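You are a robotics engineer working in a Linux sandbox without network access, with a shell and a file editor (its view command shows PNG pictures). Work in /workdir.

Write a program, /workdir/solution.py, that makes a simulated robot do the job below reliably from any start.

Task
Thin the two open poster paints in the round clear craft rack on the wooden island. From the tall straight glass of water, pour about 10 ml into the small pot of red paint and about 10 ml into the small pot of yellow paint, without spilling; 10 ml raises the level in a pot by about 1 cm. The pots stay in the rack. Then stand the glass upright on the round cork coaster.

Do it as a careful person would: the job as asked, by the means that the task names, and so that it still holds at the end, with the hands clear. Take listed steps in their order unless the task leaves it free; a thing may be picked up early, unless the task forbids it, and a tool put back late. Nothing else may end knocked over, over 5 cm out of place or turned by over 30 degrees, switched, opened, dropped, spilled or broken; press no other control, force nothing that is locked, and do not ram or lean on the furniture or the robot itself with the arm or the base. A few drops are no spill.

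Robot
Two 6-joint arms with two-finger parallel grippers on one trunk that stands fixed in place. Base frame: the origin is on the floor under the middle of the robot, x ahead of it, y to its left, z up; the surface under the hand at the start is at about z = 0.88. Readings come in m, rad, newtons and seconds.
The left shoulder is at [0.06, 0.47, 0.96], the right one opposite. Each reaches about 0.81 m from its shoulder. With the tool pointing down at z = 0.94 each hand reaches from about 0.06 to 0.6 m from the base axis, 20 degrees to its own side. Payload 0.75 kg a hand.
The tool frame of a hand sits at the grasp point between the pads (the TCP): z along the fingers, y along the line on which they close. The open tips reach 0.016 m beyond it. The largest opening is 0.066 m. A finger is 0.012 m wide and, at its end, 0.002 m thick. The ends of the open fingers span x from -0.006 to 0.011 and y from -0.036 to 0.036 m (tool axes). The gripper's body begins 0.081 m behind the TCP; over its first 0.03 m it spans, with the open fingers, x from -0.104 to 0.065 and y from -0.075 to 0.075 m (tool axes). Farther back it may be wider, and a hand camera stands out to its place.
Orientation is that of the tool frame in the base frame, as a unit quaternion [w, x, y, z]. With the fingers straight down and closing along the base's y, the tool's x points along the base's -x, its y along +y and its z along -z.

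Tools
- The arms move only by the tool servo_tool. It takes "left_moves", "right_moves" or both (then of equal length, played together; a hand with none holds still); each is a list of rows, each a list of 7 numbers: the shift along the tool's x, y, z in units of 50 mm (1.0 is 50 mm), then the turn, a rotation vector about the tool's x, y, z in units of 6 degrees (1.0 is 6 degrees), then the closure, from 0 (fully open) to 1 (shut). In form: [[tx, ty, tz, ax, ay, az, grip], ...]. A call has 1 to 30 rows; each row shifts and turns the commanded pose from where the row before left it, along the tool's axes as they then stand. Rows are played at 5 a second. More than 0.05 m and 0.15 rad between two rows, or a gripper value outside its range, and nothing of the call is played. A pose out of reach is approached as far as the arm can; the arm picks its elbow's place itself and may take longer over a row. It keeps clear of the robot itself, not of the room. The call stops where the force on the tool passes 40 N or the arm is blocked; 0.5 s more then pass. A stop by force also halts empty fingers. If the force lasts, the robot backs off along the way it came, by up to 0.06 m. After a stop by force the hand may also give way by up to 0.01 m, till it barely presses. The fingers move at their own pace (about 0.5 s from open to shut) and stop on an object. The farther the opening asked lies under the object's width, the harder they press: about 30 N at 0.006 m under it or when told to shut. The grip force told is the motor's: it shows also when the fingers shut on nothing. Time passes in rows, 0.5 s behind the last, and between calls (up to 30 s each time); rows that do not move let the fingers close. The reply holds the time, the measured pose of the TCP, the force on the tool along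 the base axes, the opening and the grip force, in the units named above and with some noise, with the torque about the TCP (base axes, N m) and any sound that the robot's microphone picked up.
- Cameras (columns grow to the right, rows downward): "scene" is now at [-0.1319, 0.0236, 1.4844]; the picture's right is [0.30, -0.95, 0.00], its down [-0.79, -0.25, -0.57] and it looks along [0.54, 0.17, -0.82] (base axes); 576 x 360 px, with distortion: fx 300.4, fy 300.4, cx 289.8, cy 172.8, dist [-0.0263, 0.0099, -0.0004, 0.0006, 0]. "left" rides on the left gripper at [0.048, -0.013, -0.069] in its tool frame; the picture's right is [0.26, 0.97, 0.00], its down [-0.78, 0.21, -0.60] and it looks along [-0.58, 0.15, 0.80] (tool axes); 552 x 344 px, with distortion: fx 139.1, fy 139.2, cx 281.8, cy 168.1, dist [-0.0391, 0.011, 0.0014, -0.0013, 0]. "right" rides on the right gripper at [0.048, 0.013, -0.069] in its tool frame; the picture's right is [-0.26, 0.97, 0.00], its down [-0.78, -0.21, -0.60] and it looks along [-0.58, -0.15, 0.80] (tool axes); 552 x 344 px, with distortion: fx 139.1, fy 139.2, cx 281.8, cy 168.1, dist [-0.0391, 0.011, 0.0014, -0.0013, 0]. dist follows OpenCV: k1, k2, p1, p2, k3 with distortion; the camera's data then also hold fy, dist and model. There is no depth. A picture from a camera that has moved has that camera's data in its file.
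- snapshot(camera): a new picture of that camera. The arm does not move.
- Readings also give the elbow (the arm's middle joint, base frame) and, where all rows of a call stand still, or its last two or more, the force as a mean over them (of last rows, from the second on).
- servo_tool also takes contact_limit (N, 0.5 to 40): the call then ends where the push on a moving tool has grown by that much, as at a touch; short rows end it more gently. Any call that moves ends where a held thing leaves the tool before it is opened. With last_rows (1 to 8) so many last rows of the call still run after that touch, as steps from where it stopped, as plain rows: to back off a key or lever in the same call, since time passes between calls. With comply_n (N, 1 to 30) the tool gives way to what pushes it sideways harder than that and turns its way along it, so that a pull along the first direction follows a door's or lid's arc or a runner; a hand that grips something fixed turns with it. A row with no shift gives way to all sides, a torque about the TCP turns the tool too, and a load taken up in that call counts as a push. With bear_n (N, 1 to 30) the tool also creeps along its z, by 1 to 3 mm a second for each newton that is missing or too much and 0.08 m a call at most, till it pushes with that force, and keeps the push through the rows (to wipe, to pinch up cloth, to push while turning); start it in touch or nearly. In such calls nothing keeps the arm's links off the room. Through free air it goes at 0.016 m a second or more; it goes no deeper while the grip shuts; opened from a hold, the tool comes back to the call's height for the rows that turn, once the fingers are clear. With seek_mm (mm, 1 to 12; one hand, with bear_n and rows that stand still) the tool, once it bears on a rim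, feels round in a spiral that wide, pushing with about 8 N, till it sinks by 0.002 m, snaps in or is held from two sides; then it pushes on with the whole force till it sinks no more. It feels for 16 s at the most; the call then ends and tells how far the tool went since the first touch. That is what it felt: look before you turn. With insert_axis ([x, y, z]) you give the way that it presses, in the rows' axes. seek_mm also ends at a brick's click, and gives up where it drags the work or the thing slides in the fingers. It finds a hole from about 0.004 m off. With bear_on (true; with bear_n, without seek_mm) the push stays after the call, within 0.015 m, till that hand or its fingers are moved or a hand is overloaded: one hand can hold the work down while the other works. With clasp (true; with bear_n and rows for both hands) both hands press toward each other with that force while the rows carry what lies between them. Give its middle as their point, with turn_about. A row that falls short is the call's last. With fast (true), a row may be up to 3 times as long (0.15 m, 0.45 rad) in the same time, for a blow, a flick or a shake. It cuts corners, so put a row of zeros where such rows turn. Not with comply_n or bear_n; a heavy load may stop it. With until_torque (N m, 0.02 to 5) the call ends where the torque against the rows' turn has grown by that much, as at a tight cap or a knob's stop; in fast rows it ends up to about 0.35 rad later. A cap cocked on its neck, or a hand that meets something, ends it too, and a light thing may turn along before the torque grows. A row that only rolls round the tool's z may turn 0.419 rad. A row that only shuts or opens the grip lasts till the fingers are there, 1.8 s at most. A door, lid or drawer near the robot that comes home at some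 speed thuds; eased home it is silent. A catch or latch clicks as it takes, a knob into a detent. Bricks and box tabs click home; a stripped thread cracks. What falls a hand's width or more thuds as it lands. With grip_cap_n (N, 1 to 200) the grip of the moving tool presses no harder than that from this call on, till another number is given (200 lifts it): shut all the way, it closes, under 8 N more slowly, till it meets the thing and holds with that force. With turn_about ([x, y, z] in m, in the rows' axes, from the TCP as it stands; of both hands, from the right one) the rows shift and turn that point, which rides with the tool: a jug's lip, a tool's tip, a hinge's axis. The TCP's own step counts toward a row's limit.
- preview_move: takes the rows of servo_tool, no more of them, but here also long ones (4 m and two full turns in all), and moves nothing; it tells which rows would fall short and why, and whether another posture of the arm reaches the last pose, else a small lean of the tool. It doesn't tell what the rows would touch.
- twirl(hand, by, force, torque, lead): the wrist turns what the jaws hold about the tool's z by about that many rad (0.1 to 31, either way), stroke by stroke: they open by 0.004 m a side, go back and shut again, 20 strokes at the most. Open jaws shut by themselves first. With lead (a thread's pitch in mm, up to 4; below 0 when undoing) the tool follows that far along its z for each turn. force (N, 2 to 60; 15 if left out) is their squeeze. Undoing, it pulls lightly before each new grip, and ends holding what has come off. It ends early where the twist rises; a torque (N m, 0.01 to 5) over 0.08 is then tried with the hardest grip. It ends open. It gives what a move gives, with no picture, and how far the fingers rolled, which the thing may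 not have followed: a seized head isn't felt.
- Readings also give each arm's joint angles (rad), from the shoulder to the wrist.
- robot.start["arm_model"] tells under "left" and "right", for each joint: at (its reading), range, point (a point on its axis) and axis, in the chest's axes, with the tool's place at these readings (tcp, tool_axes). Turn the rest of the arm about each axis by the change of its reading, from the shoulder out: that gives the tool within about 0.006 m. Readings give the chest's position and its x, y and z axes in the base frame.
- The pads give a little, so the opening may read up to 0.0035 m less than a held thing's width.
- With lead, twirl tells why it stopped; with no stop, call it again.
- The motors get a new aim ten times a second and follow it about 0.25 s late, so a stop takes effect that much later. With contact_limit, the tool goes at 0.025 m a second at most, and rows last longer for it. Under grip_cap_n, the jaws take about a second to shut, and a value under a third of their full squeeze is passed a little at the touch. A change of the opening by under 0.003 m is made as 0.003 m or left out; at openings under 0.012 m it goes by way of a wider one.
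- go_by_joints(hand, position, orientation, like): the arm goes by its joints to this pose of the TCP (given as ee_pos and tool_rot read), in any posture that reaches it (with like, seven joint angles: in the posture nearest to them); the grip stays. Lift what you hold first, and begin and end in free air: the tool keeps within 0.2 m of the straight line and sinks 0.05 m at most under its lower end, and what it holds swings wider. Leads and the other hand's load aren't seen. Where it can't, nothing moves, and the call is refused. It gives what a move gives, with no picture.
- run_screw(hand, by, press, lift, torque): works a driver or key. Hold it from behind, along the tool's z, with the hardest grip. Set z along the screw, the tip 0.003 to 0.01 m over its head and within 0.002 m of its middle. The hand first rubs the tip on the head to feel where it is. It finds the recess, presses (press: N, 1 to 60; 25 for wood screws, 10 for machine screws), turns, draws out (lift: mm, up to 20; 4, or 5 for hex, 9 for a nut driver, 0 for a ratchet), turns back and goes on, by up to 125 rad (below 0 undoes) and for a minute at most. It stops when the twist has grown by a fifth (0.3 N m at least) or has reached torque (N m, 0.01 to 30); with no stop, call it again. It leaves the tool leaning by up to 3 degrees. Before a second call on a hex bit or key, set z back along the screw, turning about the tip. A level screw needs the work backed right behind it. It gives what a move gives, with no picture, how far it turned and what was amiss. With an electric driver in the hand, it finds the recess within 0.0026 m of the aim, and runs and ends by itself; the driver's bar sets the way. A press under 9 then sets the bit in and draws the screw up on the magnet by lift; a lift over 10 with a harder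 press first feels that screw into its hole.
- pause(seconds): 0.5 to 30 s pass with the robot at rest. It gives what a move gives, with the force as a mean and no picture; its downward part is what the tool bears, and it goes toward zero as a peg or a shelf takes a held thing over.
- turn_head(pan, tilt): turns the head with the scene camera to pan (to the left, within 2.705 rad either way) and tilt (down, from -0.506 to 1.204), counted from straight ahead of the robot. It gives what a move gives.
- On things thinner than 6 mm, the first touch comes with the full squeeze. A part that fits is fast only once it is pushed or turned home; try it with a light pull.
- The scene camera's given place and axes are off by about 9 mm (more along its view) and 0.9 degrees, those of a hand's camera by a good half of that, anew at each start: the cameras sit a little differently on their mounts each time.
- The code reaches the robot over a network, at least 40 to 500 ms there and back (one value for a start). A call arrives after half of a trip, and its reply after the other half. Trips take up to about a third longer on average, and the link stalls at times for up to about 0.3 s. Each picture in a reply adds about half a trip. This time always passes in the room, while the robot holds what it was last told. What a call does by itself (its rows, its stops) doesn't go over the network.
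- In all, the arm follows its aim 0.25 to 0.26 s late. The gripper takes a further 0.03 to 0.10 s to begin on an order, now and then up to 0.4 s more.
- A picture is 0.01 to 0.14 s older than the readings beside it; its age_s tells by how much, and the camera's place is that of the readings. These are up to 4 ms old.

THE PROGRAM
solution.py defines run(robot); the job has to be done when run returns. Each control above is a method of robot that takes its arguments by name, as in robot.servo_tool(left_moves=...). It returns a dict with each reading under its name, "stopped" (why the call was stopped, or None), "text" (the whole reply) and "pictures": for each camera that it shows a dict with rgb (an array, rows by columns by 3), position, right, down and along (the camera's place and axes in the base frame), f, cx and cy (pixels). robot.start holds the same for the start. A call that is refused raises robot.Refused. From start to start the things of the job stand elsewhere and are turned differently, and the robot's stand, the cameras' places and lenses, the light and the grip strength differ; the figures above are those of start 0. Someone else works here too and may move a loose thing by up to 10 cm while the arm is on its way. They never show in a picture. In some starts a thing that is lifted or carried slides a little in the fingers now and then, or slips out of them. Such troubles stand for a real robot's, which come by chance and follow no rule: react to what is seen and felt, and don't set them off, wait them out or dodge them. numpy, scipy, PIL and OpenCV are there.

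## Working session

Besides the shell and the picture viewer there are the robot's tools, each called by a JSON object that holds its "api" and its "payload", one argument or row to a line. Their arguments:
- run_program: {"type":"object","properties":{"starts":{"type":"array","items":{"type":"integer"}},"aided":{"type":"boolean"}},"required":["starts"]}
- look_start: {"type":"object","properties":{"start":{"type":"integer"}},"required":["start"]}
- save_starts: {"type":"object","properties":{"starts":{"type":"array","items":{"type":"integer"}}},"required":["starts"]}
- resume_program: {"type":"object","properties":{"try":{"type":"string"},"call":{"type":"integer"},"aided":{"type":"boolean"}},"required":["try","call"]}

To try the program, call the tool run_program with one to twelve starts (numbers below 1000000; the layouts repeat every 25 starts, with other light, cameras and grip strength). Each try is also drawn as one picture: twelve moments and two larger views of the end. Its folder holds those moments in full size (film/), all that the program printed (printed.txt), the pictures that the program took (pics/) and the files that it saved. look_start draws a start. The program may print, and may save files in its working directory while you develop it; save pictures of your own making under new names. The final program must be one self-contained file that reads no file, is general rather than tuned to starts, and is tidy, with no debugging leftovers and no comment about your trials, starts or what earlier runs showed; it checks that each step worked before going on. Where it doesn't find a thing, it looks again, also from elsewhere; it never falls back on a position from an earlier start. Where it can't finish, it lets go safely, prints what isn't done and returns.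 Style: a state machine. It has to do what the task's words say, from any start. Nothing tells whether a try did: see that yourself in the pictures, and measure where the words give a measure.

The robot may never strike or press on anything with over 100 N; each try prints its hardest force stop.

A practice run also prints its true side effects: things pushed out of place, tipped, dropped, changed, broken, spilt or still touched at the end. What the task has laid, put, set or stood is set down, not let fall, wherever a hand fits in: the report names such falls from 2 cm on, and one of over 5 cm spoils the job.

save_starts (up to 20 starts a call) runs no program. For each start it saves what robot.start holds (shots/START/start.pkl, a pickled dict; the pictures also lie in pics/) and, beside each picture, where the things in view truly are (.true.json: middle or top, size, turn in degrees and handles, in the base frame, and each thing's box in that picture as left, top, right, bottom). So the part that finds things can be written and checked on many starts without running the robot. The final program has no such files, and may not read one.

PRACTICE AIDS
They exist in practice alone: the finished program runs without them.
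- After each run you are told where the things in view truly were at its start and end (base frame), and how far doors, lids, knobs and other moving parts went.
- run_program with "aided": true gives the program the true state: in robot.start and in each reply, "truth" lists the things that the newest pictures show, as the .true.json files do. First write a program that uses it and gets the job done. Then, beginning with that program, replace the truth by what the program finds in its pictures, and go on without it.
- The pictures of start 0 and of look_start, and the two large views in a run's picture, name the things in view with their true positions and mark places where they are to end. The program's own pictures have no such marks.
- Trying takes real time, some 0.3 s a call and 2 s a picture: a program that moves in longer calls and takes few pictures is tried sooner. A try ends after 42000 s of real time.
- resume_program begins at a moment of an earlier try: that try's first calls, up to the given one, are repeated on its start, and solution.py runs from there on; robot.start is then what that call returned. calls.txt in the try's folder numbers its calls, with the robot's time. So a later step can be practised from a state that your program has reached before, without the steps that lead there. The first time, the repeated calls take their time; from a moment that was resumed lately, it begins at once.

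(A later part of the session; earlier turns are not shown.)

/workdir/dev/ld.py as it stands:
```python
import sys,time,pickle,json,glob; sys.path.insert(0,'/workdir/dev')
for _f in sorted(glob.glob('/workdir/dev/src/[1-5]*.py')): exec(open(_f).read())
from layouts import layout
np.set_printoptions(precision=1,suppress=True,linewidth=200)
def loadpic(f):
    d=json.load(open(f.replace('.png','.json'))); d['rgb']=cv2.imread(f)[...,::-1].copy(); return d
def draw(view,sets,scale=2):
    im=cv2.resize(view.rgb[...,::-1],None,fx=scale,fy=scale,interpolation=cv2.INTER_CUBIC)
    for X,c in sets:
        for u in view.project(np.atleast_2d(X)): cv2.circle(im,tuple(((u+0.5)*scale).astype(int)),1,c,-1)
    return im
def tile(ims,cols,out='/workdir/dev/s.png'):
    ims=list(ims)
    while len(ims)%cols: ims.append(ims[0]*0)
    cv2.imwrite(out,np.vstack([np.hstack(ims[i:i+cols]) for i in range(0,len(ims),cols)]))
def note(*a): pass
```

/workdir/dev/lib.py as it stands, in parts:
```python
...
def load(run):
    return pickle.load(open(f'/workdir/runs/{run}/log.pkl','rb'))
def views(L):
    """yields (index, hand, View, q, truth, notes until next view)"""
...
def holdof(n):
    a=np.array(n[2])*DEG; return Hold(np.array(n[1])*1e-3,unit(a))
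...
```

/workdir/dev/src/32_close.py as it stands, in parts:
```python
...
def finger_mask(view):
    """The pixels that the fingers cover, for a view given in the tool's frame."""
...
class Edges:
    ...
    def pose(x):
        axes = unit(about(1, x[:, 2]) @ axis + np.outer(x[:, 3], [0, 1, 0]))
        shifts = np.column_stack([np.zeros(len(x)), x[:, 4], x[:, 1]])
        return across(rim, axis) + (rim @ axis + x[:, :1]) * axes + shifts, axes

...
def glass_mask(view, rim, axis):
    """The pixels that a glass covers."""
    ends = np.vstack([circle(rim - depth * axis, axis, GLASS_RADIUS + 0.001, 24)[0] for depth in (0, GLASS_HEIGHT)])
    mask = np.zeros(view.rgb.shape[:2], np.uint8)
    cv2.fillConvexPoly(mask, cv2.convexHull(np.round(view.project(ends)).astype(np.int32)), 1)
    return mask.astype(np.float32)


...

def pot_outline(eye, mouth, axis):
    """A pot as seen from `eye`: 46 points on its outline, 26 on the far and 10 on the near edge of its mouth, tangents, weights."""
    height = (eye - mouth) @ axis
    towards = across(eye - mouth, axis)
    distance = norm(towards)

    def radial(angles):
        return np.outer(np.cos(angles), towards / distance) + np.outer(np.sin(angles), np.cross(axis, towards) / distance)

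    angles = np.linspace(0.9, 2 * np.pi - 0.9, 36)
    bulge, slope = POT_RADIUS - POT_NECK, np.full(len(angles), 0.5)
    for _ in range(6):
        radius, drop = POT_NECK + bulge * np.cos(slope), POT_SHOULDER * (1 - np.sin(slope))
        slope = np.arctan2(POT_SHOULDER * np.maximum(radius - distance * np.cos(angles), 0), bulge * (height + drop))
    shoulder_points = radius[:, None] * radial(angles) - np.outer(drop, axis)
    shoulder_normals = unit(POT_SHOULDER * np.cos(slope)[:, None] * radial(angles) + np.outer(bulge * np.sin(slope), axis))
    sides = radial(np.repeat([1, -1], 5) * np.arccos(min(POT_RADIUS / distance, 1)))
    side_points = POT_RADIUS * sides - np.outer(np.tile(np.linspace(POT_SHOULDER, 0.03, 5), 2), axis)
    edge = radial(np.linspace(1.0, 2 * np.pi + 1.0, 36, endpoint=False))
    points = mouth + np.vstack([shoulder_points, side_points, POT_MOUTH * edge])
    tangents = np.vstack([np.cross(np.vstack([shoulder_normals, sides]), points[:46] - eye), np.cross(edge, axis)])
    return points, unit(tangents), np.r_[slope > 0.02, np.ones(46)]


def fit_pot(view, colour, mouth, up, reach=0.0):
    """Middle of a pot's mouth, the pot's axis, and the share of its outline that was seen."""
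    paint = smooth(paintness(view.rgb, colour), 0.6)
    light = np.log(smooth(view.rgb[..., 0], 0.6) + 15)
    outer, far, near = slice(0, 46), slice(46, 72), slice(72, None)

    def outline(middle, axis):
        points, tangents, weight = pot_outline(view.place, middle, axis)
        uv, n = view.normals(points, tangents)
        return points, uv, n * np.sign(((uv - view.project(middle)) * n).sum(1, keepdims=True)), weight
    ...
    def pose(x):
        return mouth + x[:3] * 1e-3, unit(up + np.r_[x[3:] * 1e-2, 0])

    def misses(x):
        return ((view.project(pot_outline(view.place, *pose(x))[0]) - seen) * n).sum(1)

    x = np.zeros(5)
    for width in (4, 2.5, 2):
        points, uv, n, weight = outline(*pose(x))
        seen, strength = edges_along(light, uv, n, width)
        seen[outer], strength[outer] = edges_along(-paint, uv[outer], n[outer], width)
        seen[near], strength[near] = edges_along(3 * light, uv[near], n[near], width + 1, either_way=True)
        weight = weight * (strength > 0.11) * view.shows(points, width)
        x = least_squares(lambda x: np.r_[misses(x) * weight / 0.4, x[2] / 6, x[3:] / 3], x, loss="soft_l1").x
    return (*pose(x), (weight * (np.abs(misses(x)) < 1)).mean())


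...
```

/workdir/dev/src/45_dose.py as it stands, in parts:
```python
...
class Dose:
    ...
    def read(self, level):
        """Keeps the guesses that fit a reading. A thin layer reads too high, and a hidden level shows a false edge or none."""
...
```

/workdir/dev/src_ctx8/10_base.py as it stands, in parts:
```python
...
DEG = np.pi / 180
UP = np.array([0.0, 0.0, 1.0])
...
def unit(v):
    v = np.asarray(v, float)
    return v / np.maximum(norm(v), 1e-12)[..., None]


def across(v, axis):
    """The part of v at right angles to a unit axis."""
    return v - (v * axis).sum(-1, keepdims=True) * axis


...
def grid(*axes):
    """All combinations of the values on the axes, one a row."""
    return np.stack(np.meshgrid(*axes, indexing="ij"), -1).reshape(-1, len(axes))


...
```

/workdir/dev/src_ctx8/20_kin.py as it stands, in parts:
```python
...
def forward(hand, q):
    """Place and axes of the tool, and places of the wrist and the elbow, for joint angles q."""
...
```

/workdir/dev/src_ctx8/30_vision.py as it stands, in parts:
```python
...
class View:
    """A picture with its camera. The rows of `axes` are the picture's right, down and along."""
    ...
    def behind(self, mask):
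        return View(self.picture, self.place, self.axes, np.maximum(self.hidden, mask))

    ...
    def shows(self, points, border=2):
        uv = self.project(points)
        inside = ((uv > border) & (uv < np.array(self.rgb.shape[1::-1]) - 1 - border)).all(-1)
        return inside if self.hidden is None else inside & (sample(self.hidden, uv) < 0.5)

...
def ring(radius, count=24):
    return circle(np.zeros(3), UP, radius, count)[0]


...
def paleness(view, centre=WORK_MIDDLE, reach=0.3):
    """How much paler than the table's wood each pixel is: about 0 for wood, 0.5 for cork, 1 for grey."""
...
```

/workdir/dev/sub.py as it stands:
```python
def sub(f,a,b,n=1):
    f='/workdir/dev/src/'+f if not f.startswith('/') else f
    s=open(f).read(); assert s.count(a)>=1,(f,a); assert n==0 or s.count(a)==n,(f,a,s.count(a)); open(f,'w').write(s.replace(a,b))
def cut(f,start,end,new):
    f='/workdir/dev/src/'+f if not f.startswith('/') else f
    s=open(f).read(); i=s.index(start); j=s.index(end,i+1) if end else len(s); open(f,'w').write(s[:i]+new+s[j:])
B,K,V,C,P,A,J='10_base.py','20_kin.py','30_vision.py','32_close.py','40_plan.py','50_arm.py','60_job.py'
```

View /workdir/dev/s.png

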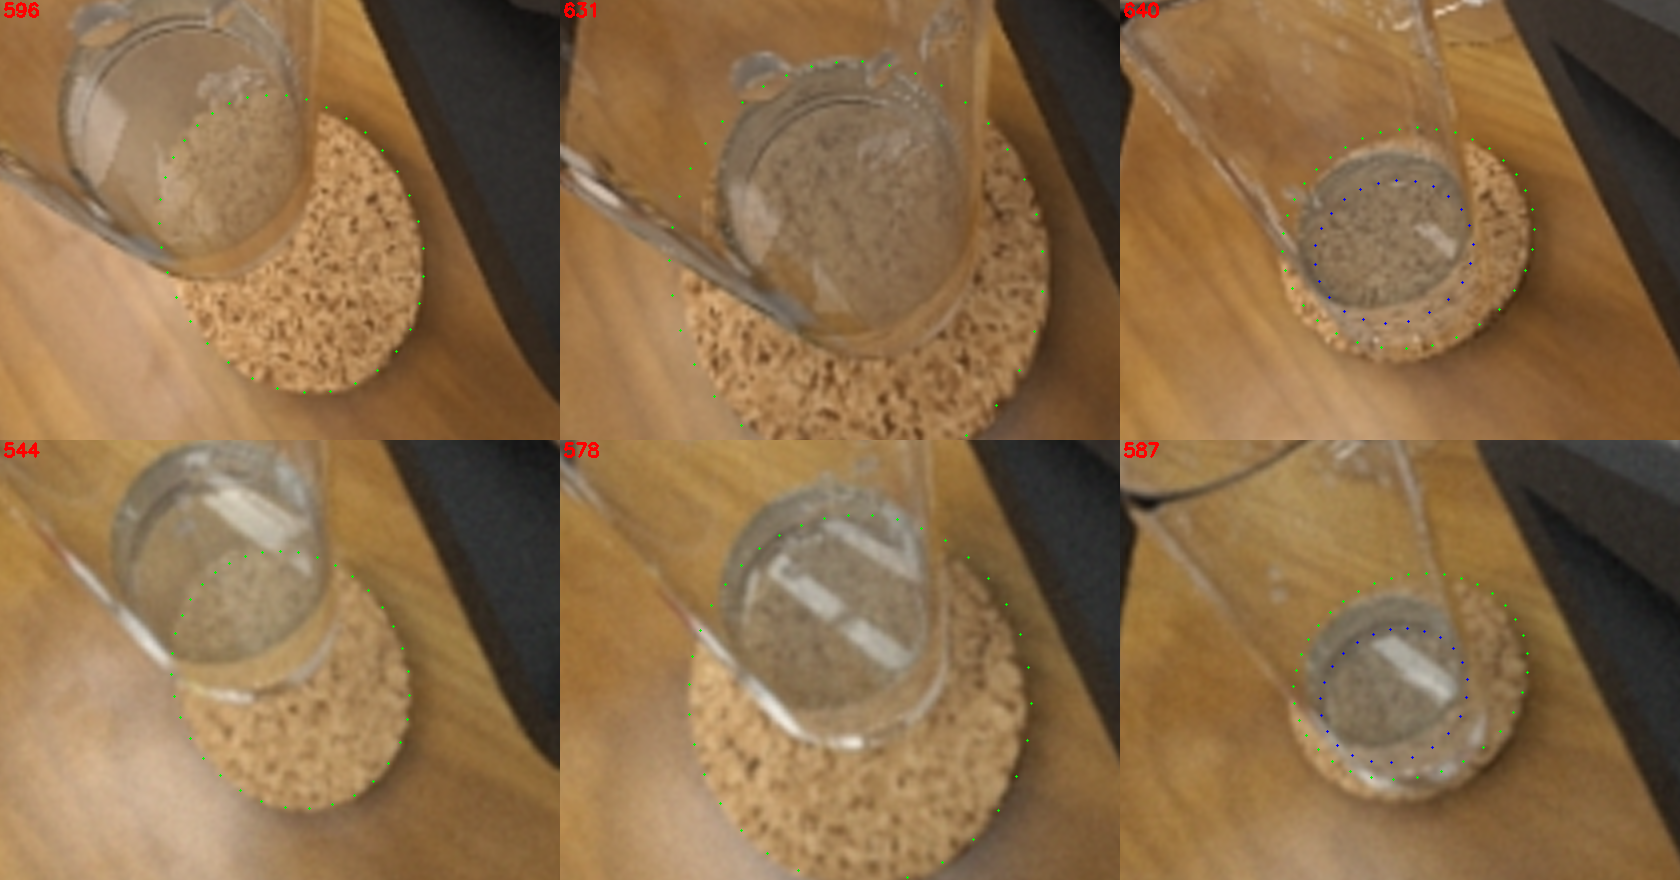

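```bash
cd /workdir/dev; cat > rel.py <<'E'
exec(open('/workdir/dev/lib.py').read())
for r in sorted(sum((glob.glob('/workdir/runs/%s*/log.pkl'%p) for p in sys.argv[1:]),[])):
    run=r.split('/')[-2]; L=load(run); N=[e[1] for e in L if e[0]=='note']; hd=None; P=[]; st=None; lowered=False
    for n in N:
        if n[0]=='STATE': st=n[1]; lowered=False
        if n[0]=='hold': hd=holdof(n)
        if n[0]=='play': P.append(n)
        if n[0]=='lower': lowered=True; k0=len(P)-1
        if n[0]=='rim' and lowered:
            lowered=False; h=P[k0][1]; p0,R0=forward(h,P[k0][3])[:2]; rim0=p0+R0@hd.rim; F=np.column_stack([unit(across(R0[:,2],UP)),np.cross(UP,unit(across(R0[:,2],UP))),UP])
            o=''
            for p in P[k0+1:]:
                a,R=forward(h,p[3])[:2]; o+=' %s g%d'%(np.round((a-p0)@F*1e3).astype(int),p[5]*1e3)
            print(run[9:],st[:5],h[0],'x%.2f'%p0[0],'q5 %.1f'%P[k0][3][4],'lag',np.round(P[k0][4]).astype(int),'tilt',np.round((R0@hd.axis)@F/DEG)[:2].astype(int),o,'moved',np.round((np.array(n[1])*1e-3-rim0)@F*1e3).astype(int))
E
python rel.py 022 024
```

```text
1 stand r x0.37 q5 1.3 lag [ -6 -15  -4   3   4  14] tilt [-3  4]  [ 1  0 -1] g66 [-70  -2  27] g66 moved [-2 -2  3]
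1 stand l x0.39 q5 0.6 lag [ -1 -18  -8  10   2 -20] tilt [-1  3]  [ 0  0 -7] g66 [-71  -3  25] g66 moved [ 0  0 -2]
1 stand r x0.37 q5 1.3 lag [ -8 -13  -6   7  12  12] tilt [-5  3]  [ 0  0 -3] g66 [-69  -2  26] g66 moved [ 4  6 -2]
1 stand r x0.36 q5 1.3 lag [ -6 -13  -7   6  11  11] tilt [-3  4]  [ 0  0 -3] g66 [-70  -2  28] g66 moved [-11   1   1]
1 set_o r x0.62 q5 0.8 lag [-5 -5 -1 15  7 -5] tilt [-4  2]  [ 0  0 -3] g66 [-71   0  29] g66 moved [5 0 2]
12 set_o r x0.47 q5 -0.8 lag [  0  -8 -11  -2  -3  11] tilt [2 1]  [0 0 0] g66 [-69   1  29] g66 moved [-10   2   0]
24 stand l x0.44 q5 0.7 lag [ -5 -16 -14   0  -4 -11] tilt [-6 -4]  [ 0  1 -6] g66 [-70   0  22] g66 moved [5 0 3]
24 set_o r x0.48 q5 1.7 lag [  1  -6  -9 -10  -2  20] tilt [-4  1]  [ 0 -1 -5] g66 [-71   0  29] g66 moved [ 0 -1  5]
4 stand r x0.27 q5 -1.6 lag [  4 -34 -18  31 -20  38] tilt [-11   4]  [ -1   3 -13] g66 [-70   0  18] g66 moved [-8 -4  5]
4 set_o r x0.55 q5 1.1 lag [ 5 -9 -7  4 -4 10] tilt [-2  0]  [ 1  0 -3] g66 [-69   1  26] g66 moved [ 2 -4  1]
7 stand r x0.34 q5 1.4 lag [  0 -12 -10  -1  -1  20] tilt [-6 -1]  [ 0  1 -3] g66 [-70  -2  29] g66 moved [-9 -8  4]
7 stand l x0.35 q5 0.7 lag [  2   2  -7  -4   1 -13] tilt [-6 -1]  [ 0  0 -5] g66 [-70   0  24] g66 moved [-5 -2  4]
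7 set_o r x0.61 q5 0.7 lag [  3 -13  -1  -2   5   5] tilt [ 1 -6]  [ 0 -1 -2] g66 [-69   2  27] g66 moved [-19  -2  -3]
8 set_o r x0.54 q5 -1.0 lag [  1 -14 -14  -3   2  21] tilt [-1 -3]  [-1  0 -7] g66 [-71  -1  25] g66 moved [-22  -7   1]
8 set_o r x0.53 q5 1.7 lag [  0  -7 -13   2   3  21] tilt [-9  0]  [ 0  0 -3] g66 [-69  -2  29] g66 moved [ 5 -2  8]
100 stand l x0.37 q5 0.9 lag [ -1 -17  -8  -3   3  -8] tilt [-3 -2]  [-1  1 -8] g66 [-70   0  23] g66 moved [ 1 -3  1]
100 set_o r x0.52 q5 1.0 lag [ -2 -14 -13  12   6   2] tilt [ 0 -5]  [0 0 0] g66 [-70   2  21] g66 moved [-1  4 -3]
102 stand l x0.34 q5 0.7 lag [  1 -19  -4   2   4 -19] tilt [1 3]  [ 0 -1 -6] g66 [-71  -3  24] g66 moved [-6 15  5]
103 stand r x0.38 q5 1.3 lag [ 1 -9 -7  1  4 10] tilt [-1  3]  [ 0  0 -2] g66 [-71  -3  28] g66 moved [-6 -1  2]
103 stand l x0.42 q5 0.8 lag [ -6  -4 -16  -2  -5 -22] tilt [-1  0]  [ -1  -1 -15] g66 [-69   0  22] g66 moved [ 0  3 -2]
103 set_o r x0.68 q5 0.7 lag [ 2 -9 -3  1 -6  7] tilt [-2  0]  [ 1  2 -3] g66 [-71  -3  24] g66 moved [-12   9  -3]
105 stand l x0.35 q5 0.6 lag [  2 -18 -11   5   3 -16] tilt [-3  1]  [0 0 0] g66 [-70  -1  25] g66 moved [2 1 1]
105 set_o r x0.60 q5 0.7 lag [-2 -7  1  2  5  2] tilt [-4 -2]  [0 1 0] g66 [-69   1  28] g66 moved [-4  6  4]
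106 stand r x0.46 q5 1.3 lag [ -2 -16  -8   6   4  17] tilt [0 5]  [ 0  0 -6] g66 [-70   0  21] g66 moved [ 0 -1 -1]
110 stand l x0.39 q5 0.6 lag [  1 -20  -6  -6   0  -1] tilt [-3  4]  [ 0  2 -9] g66 [-71  -3  18] g66 moved [ 5  2 -2]
110 set_o r x0.60 q5 0.7 lag [ -4 -15 -10   0   4  23] tilt [ 0 -2]  [ 0  0 -7] g66 [-70   0  23] g66 moved [-7 -3 -1]
113 stand r x0.38 q5 1.4 lag [  2 -11 -10   0   5  25] tilt [-4  1]  [-1  0 -3] g66 [-71  -2  27] g66 moved [ 0 -1  2]
113 stand l x0.33 q5 0.7 lag [  3 -23  -5 -11   7 -14] tilt [-3 -1]  [-1  0 -8] g66 [-70  -2  21] g66 moved [-2 -4  4]
113 stand l x0.29 q5 -0.6 lag [  0 -21  -6 -21  10  25] tilt [-1 -2]  [ 0  0 -2] g66 [-69   2  26] g66 moved [ 1 -2 -4]
113 set_o r x0.65 q5 0.7 lag [ -1 -13  -9   2   0  12] tilt [-4 -2]  [0 0 0] g66 [-69   1  23] g66 moved [3 4 1]
114 stand l x0.40 q5 0.6 lag [  1 -11 -15   3  -2  -7] tilt [-2  2]  [ 0  0 -5] g66 [-71  -3  25] g66 moved [-13   4   0]
114 set_o r x0.65 q5 0.8 lag [  0 -13  -5  14  10  -6] tilt [-2 -3]  [ 0  0 -1] g66 [-70   2  20] g66 moved [-9  6  1]
115 stand r x0.33 q5 1.2 lag [ -4 -14 -11  12  13  21] tilt [-5 -1]  [0 0 0] g66 [-70   0  23] g66 moved [3 1 2]
115 stand l x0.32 q5 0.7 lag [ -4 -11 -13  -1   4 -15] tilt [-4 -3]  [ 0  0 -3] g66 [-70   1  26] g66 moved [-7 -6  2]
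115 stand l x0.30 q5 0.7 lag [ -2 -10  -9   5   7 -15] tilt [-3 -3]  [-1 -1 -1] g66 [-73  -2  25] g66 moved [ 1 -3  2]
115 set_o r x0.64 q5 0.7 lag [ -4  -7 -10  -6   3   9] tilt [-3 -4]  [ 0  0 -1] g66 [-69   3  26] g66 moved [0 4 1]
116 stand r x0.33 q5 1.6 lag [  1 -21  -5   2   4   5] tilt [-6  0]  [ 0  0 -1] g66 [-69  -1  25] g66 moved [0 3 7]
116 stand l x0.31 q5 0.5 lag [ -2  -2  -4  -5 -13  -9] tilt [-2 -2]  [ 0 -1 -4] g66 [-70   0  26] g66 moved [ 2 -1 -2]
116 set_o r x0.73 q5 0.7 lag [ 3 -5 -4 16 -2 -8] tilt [-2 -4]  [0 0 0] g66 [-69   2  24] g66 moved [-22  16  -1]
```

```bash
cd /workdir/dev; python - <<'E'
exec(open('sub.py').read())
sub(C,'def pot_outline(','''def table_margin(view, spot):
    """How far the table's wood reaches from a spot towards the robot, up to 0.08."""
    backs = np.arange(0, 0.081, 0.004)
    points = spot + grid(-backs, np.linspace(-0.1, 0.1, 41), [0.0]).reshape(len(backs), -1, 3)
    seen = view.shows(points)
    wood = (view.read(paleness(view, spot), points) < 0.55) & seen
    return backs[(wood.sum(1) + 1 < 0.25 * seen.sum(1)) | (backs == backs[-1])][0]


def pot_outline(''')
sub(C,"    return (*pose(x), (weight * (np.abs(misses(x)) < 1)).mean())","    return (*pose(x), (weight @ (np.abs(misses(x)) < 1)) / (view.shows(points).sum() + 12))")
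sub(C,'and the share of its outline that was seen."""','and about the share of its outline in view that was found."""')
E
cat > edge.py <<'E'
exec(open('/workdir/dev/lib.py').read()); ims=[]
for r in sorted(sum((glob.glob('/workdir/runs/%s*/log.pkl'%p) for p in sys.argv[1:]),[])):
    run=r.split('/')[-2]; L=load(run); V={v[0]:v for v in views(L)}; foot=None
    for i,e in enumerate(L,1):
        if e[0]=='note' and e[1][0]=='relay': foot=np.array(e[1][1]) if e[1][2]>0 else None
        if i in V and foot is not None:
            _,h,v,q,T,N=V[i]; hd=holdof([n for n in N if n[0]=='hold'][0]); p,R=forward(h,q)[:2]
            v.hidden=finger_mask(View(v.picture,(v.place-p)@R,v.axes@R)); v=v.behind(glass_mask(v,p+R@hd.rim,R@hd.axis)); m=table_margin(v,foot)
            im=draw(v,[(foot+ring(.031),(0,255,0)),(foot+grid([-m],np.linspace(-.1,.1,41),[0]),(0,0,255))],1)[120:344,130:430].copy(); cv2.putText(im,'%s %d'%(run[9:],m*1e3),(3,16),0,.6,(0,0,255),2); ims.append(im); foot=None
tile(ims,5)
E
python edge.py 022 024
```

```text
(no output)
```

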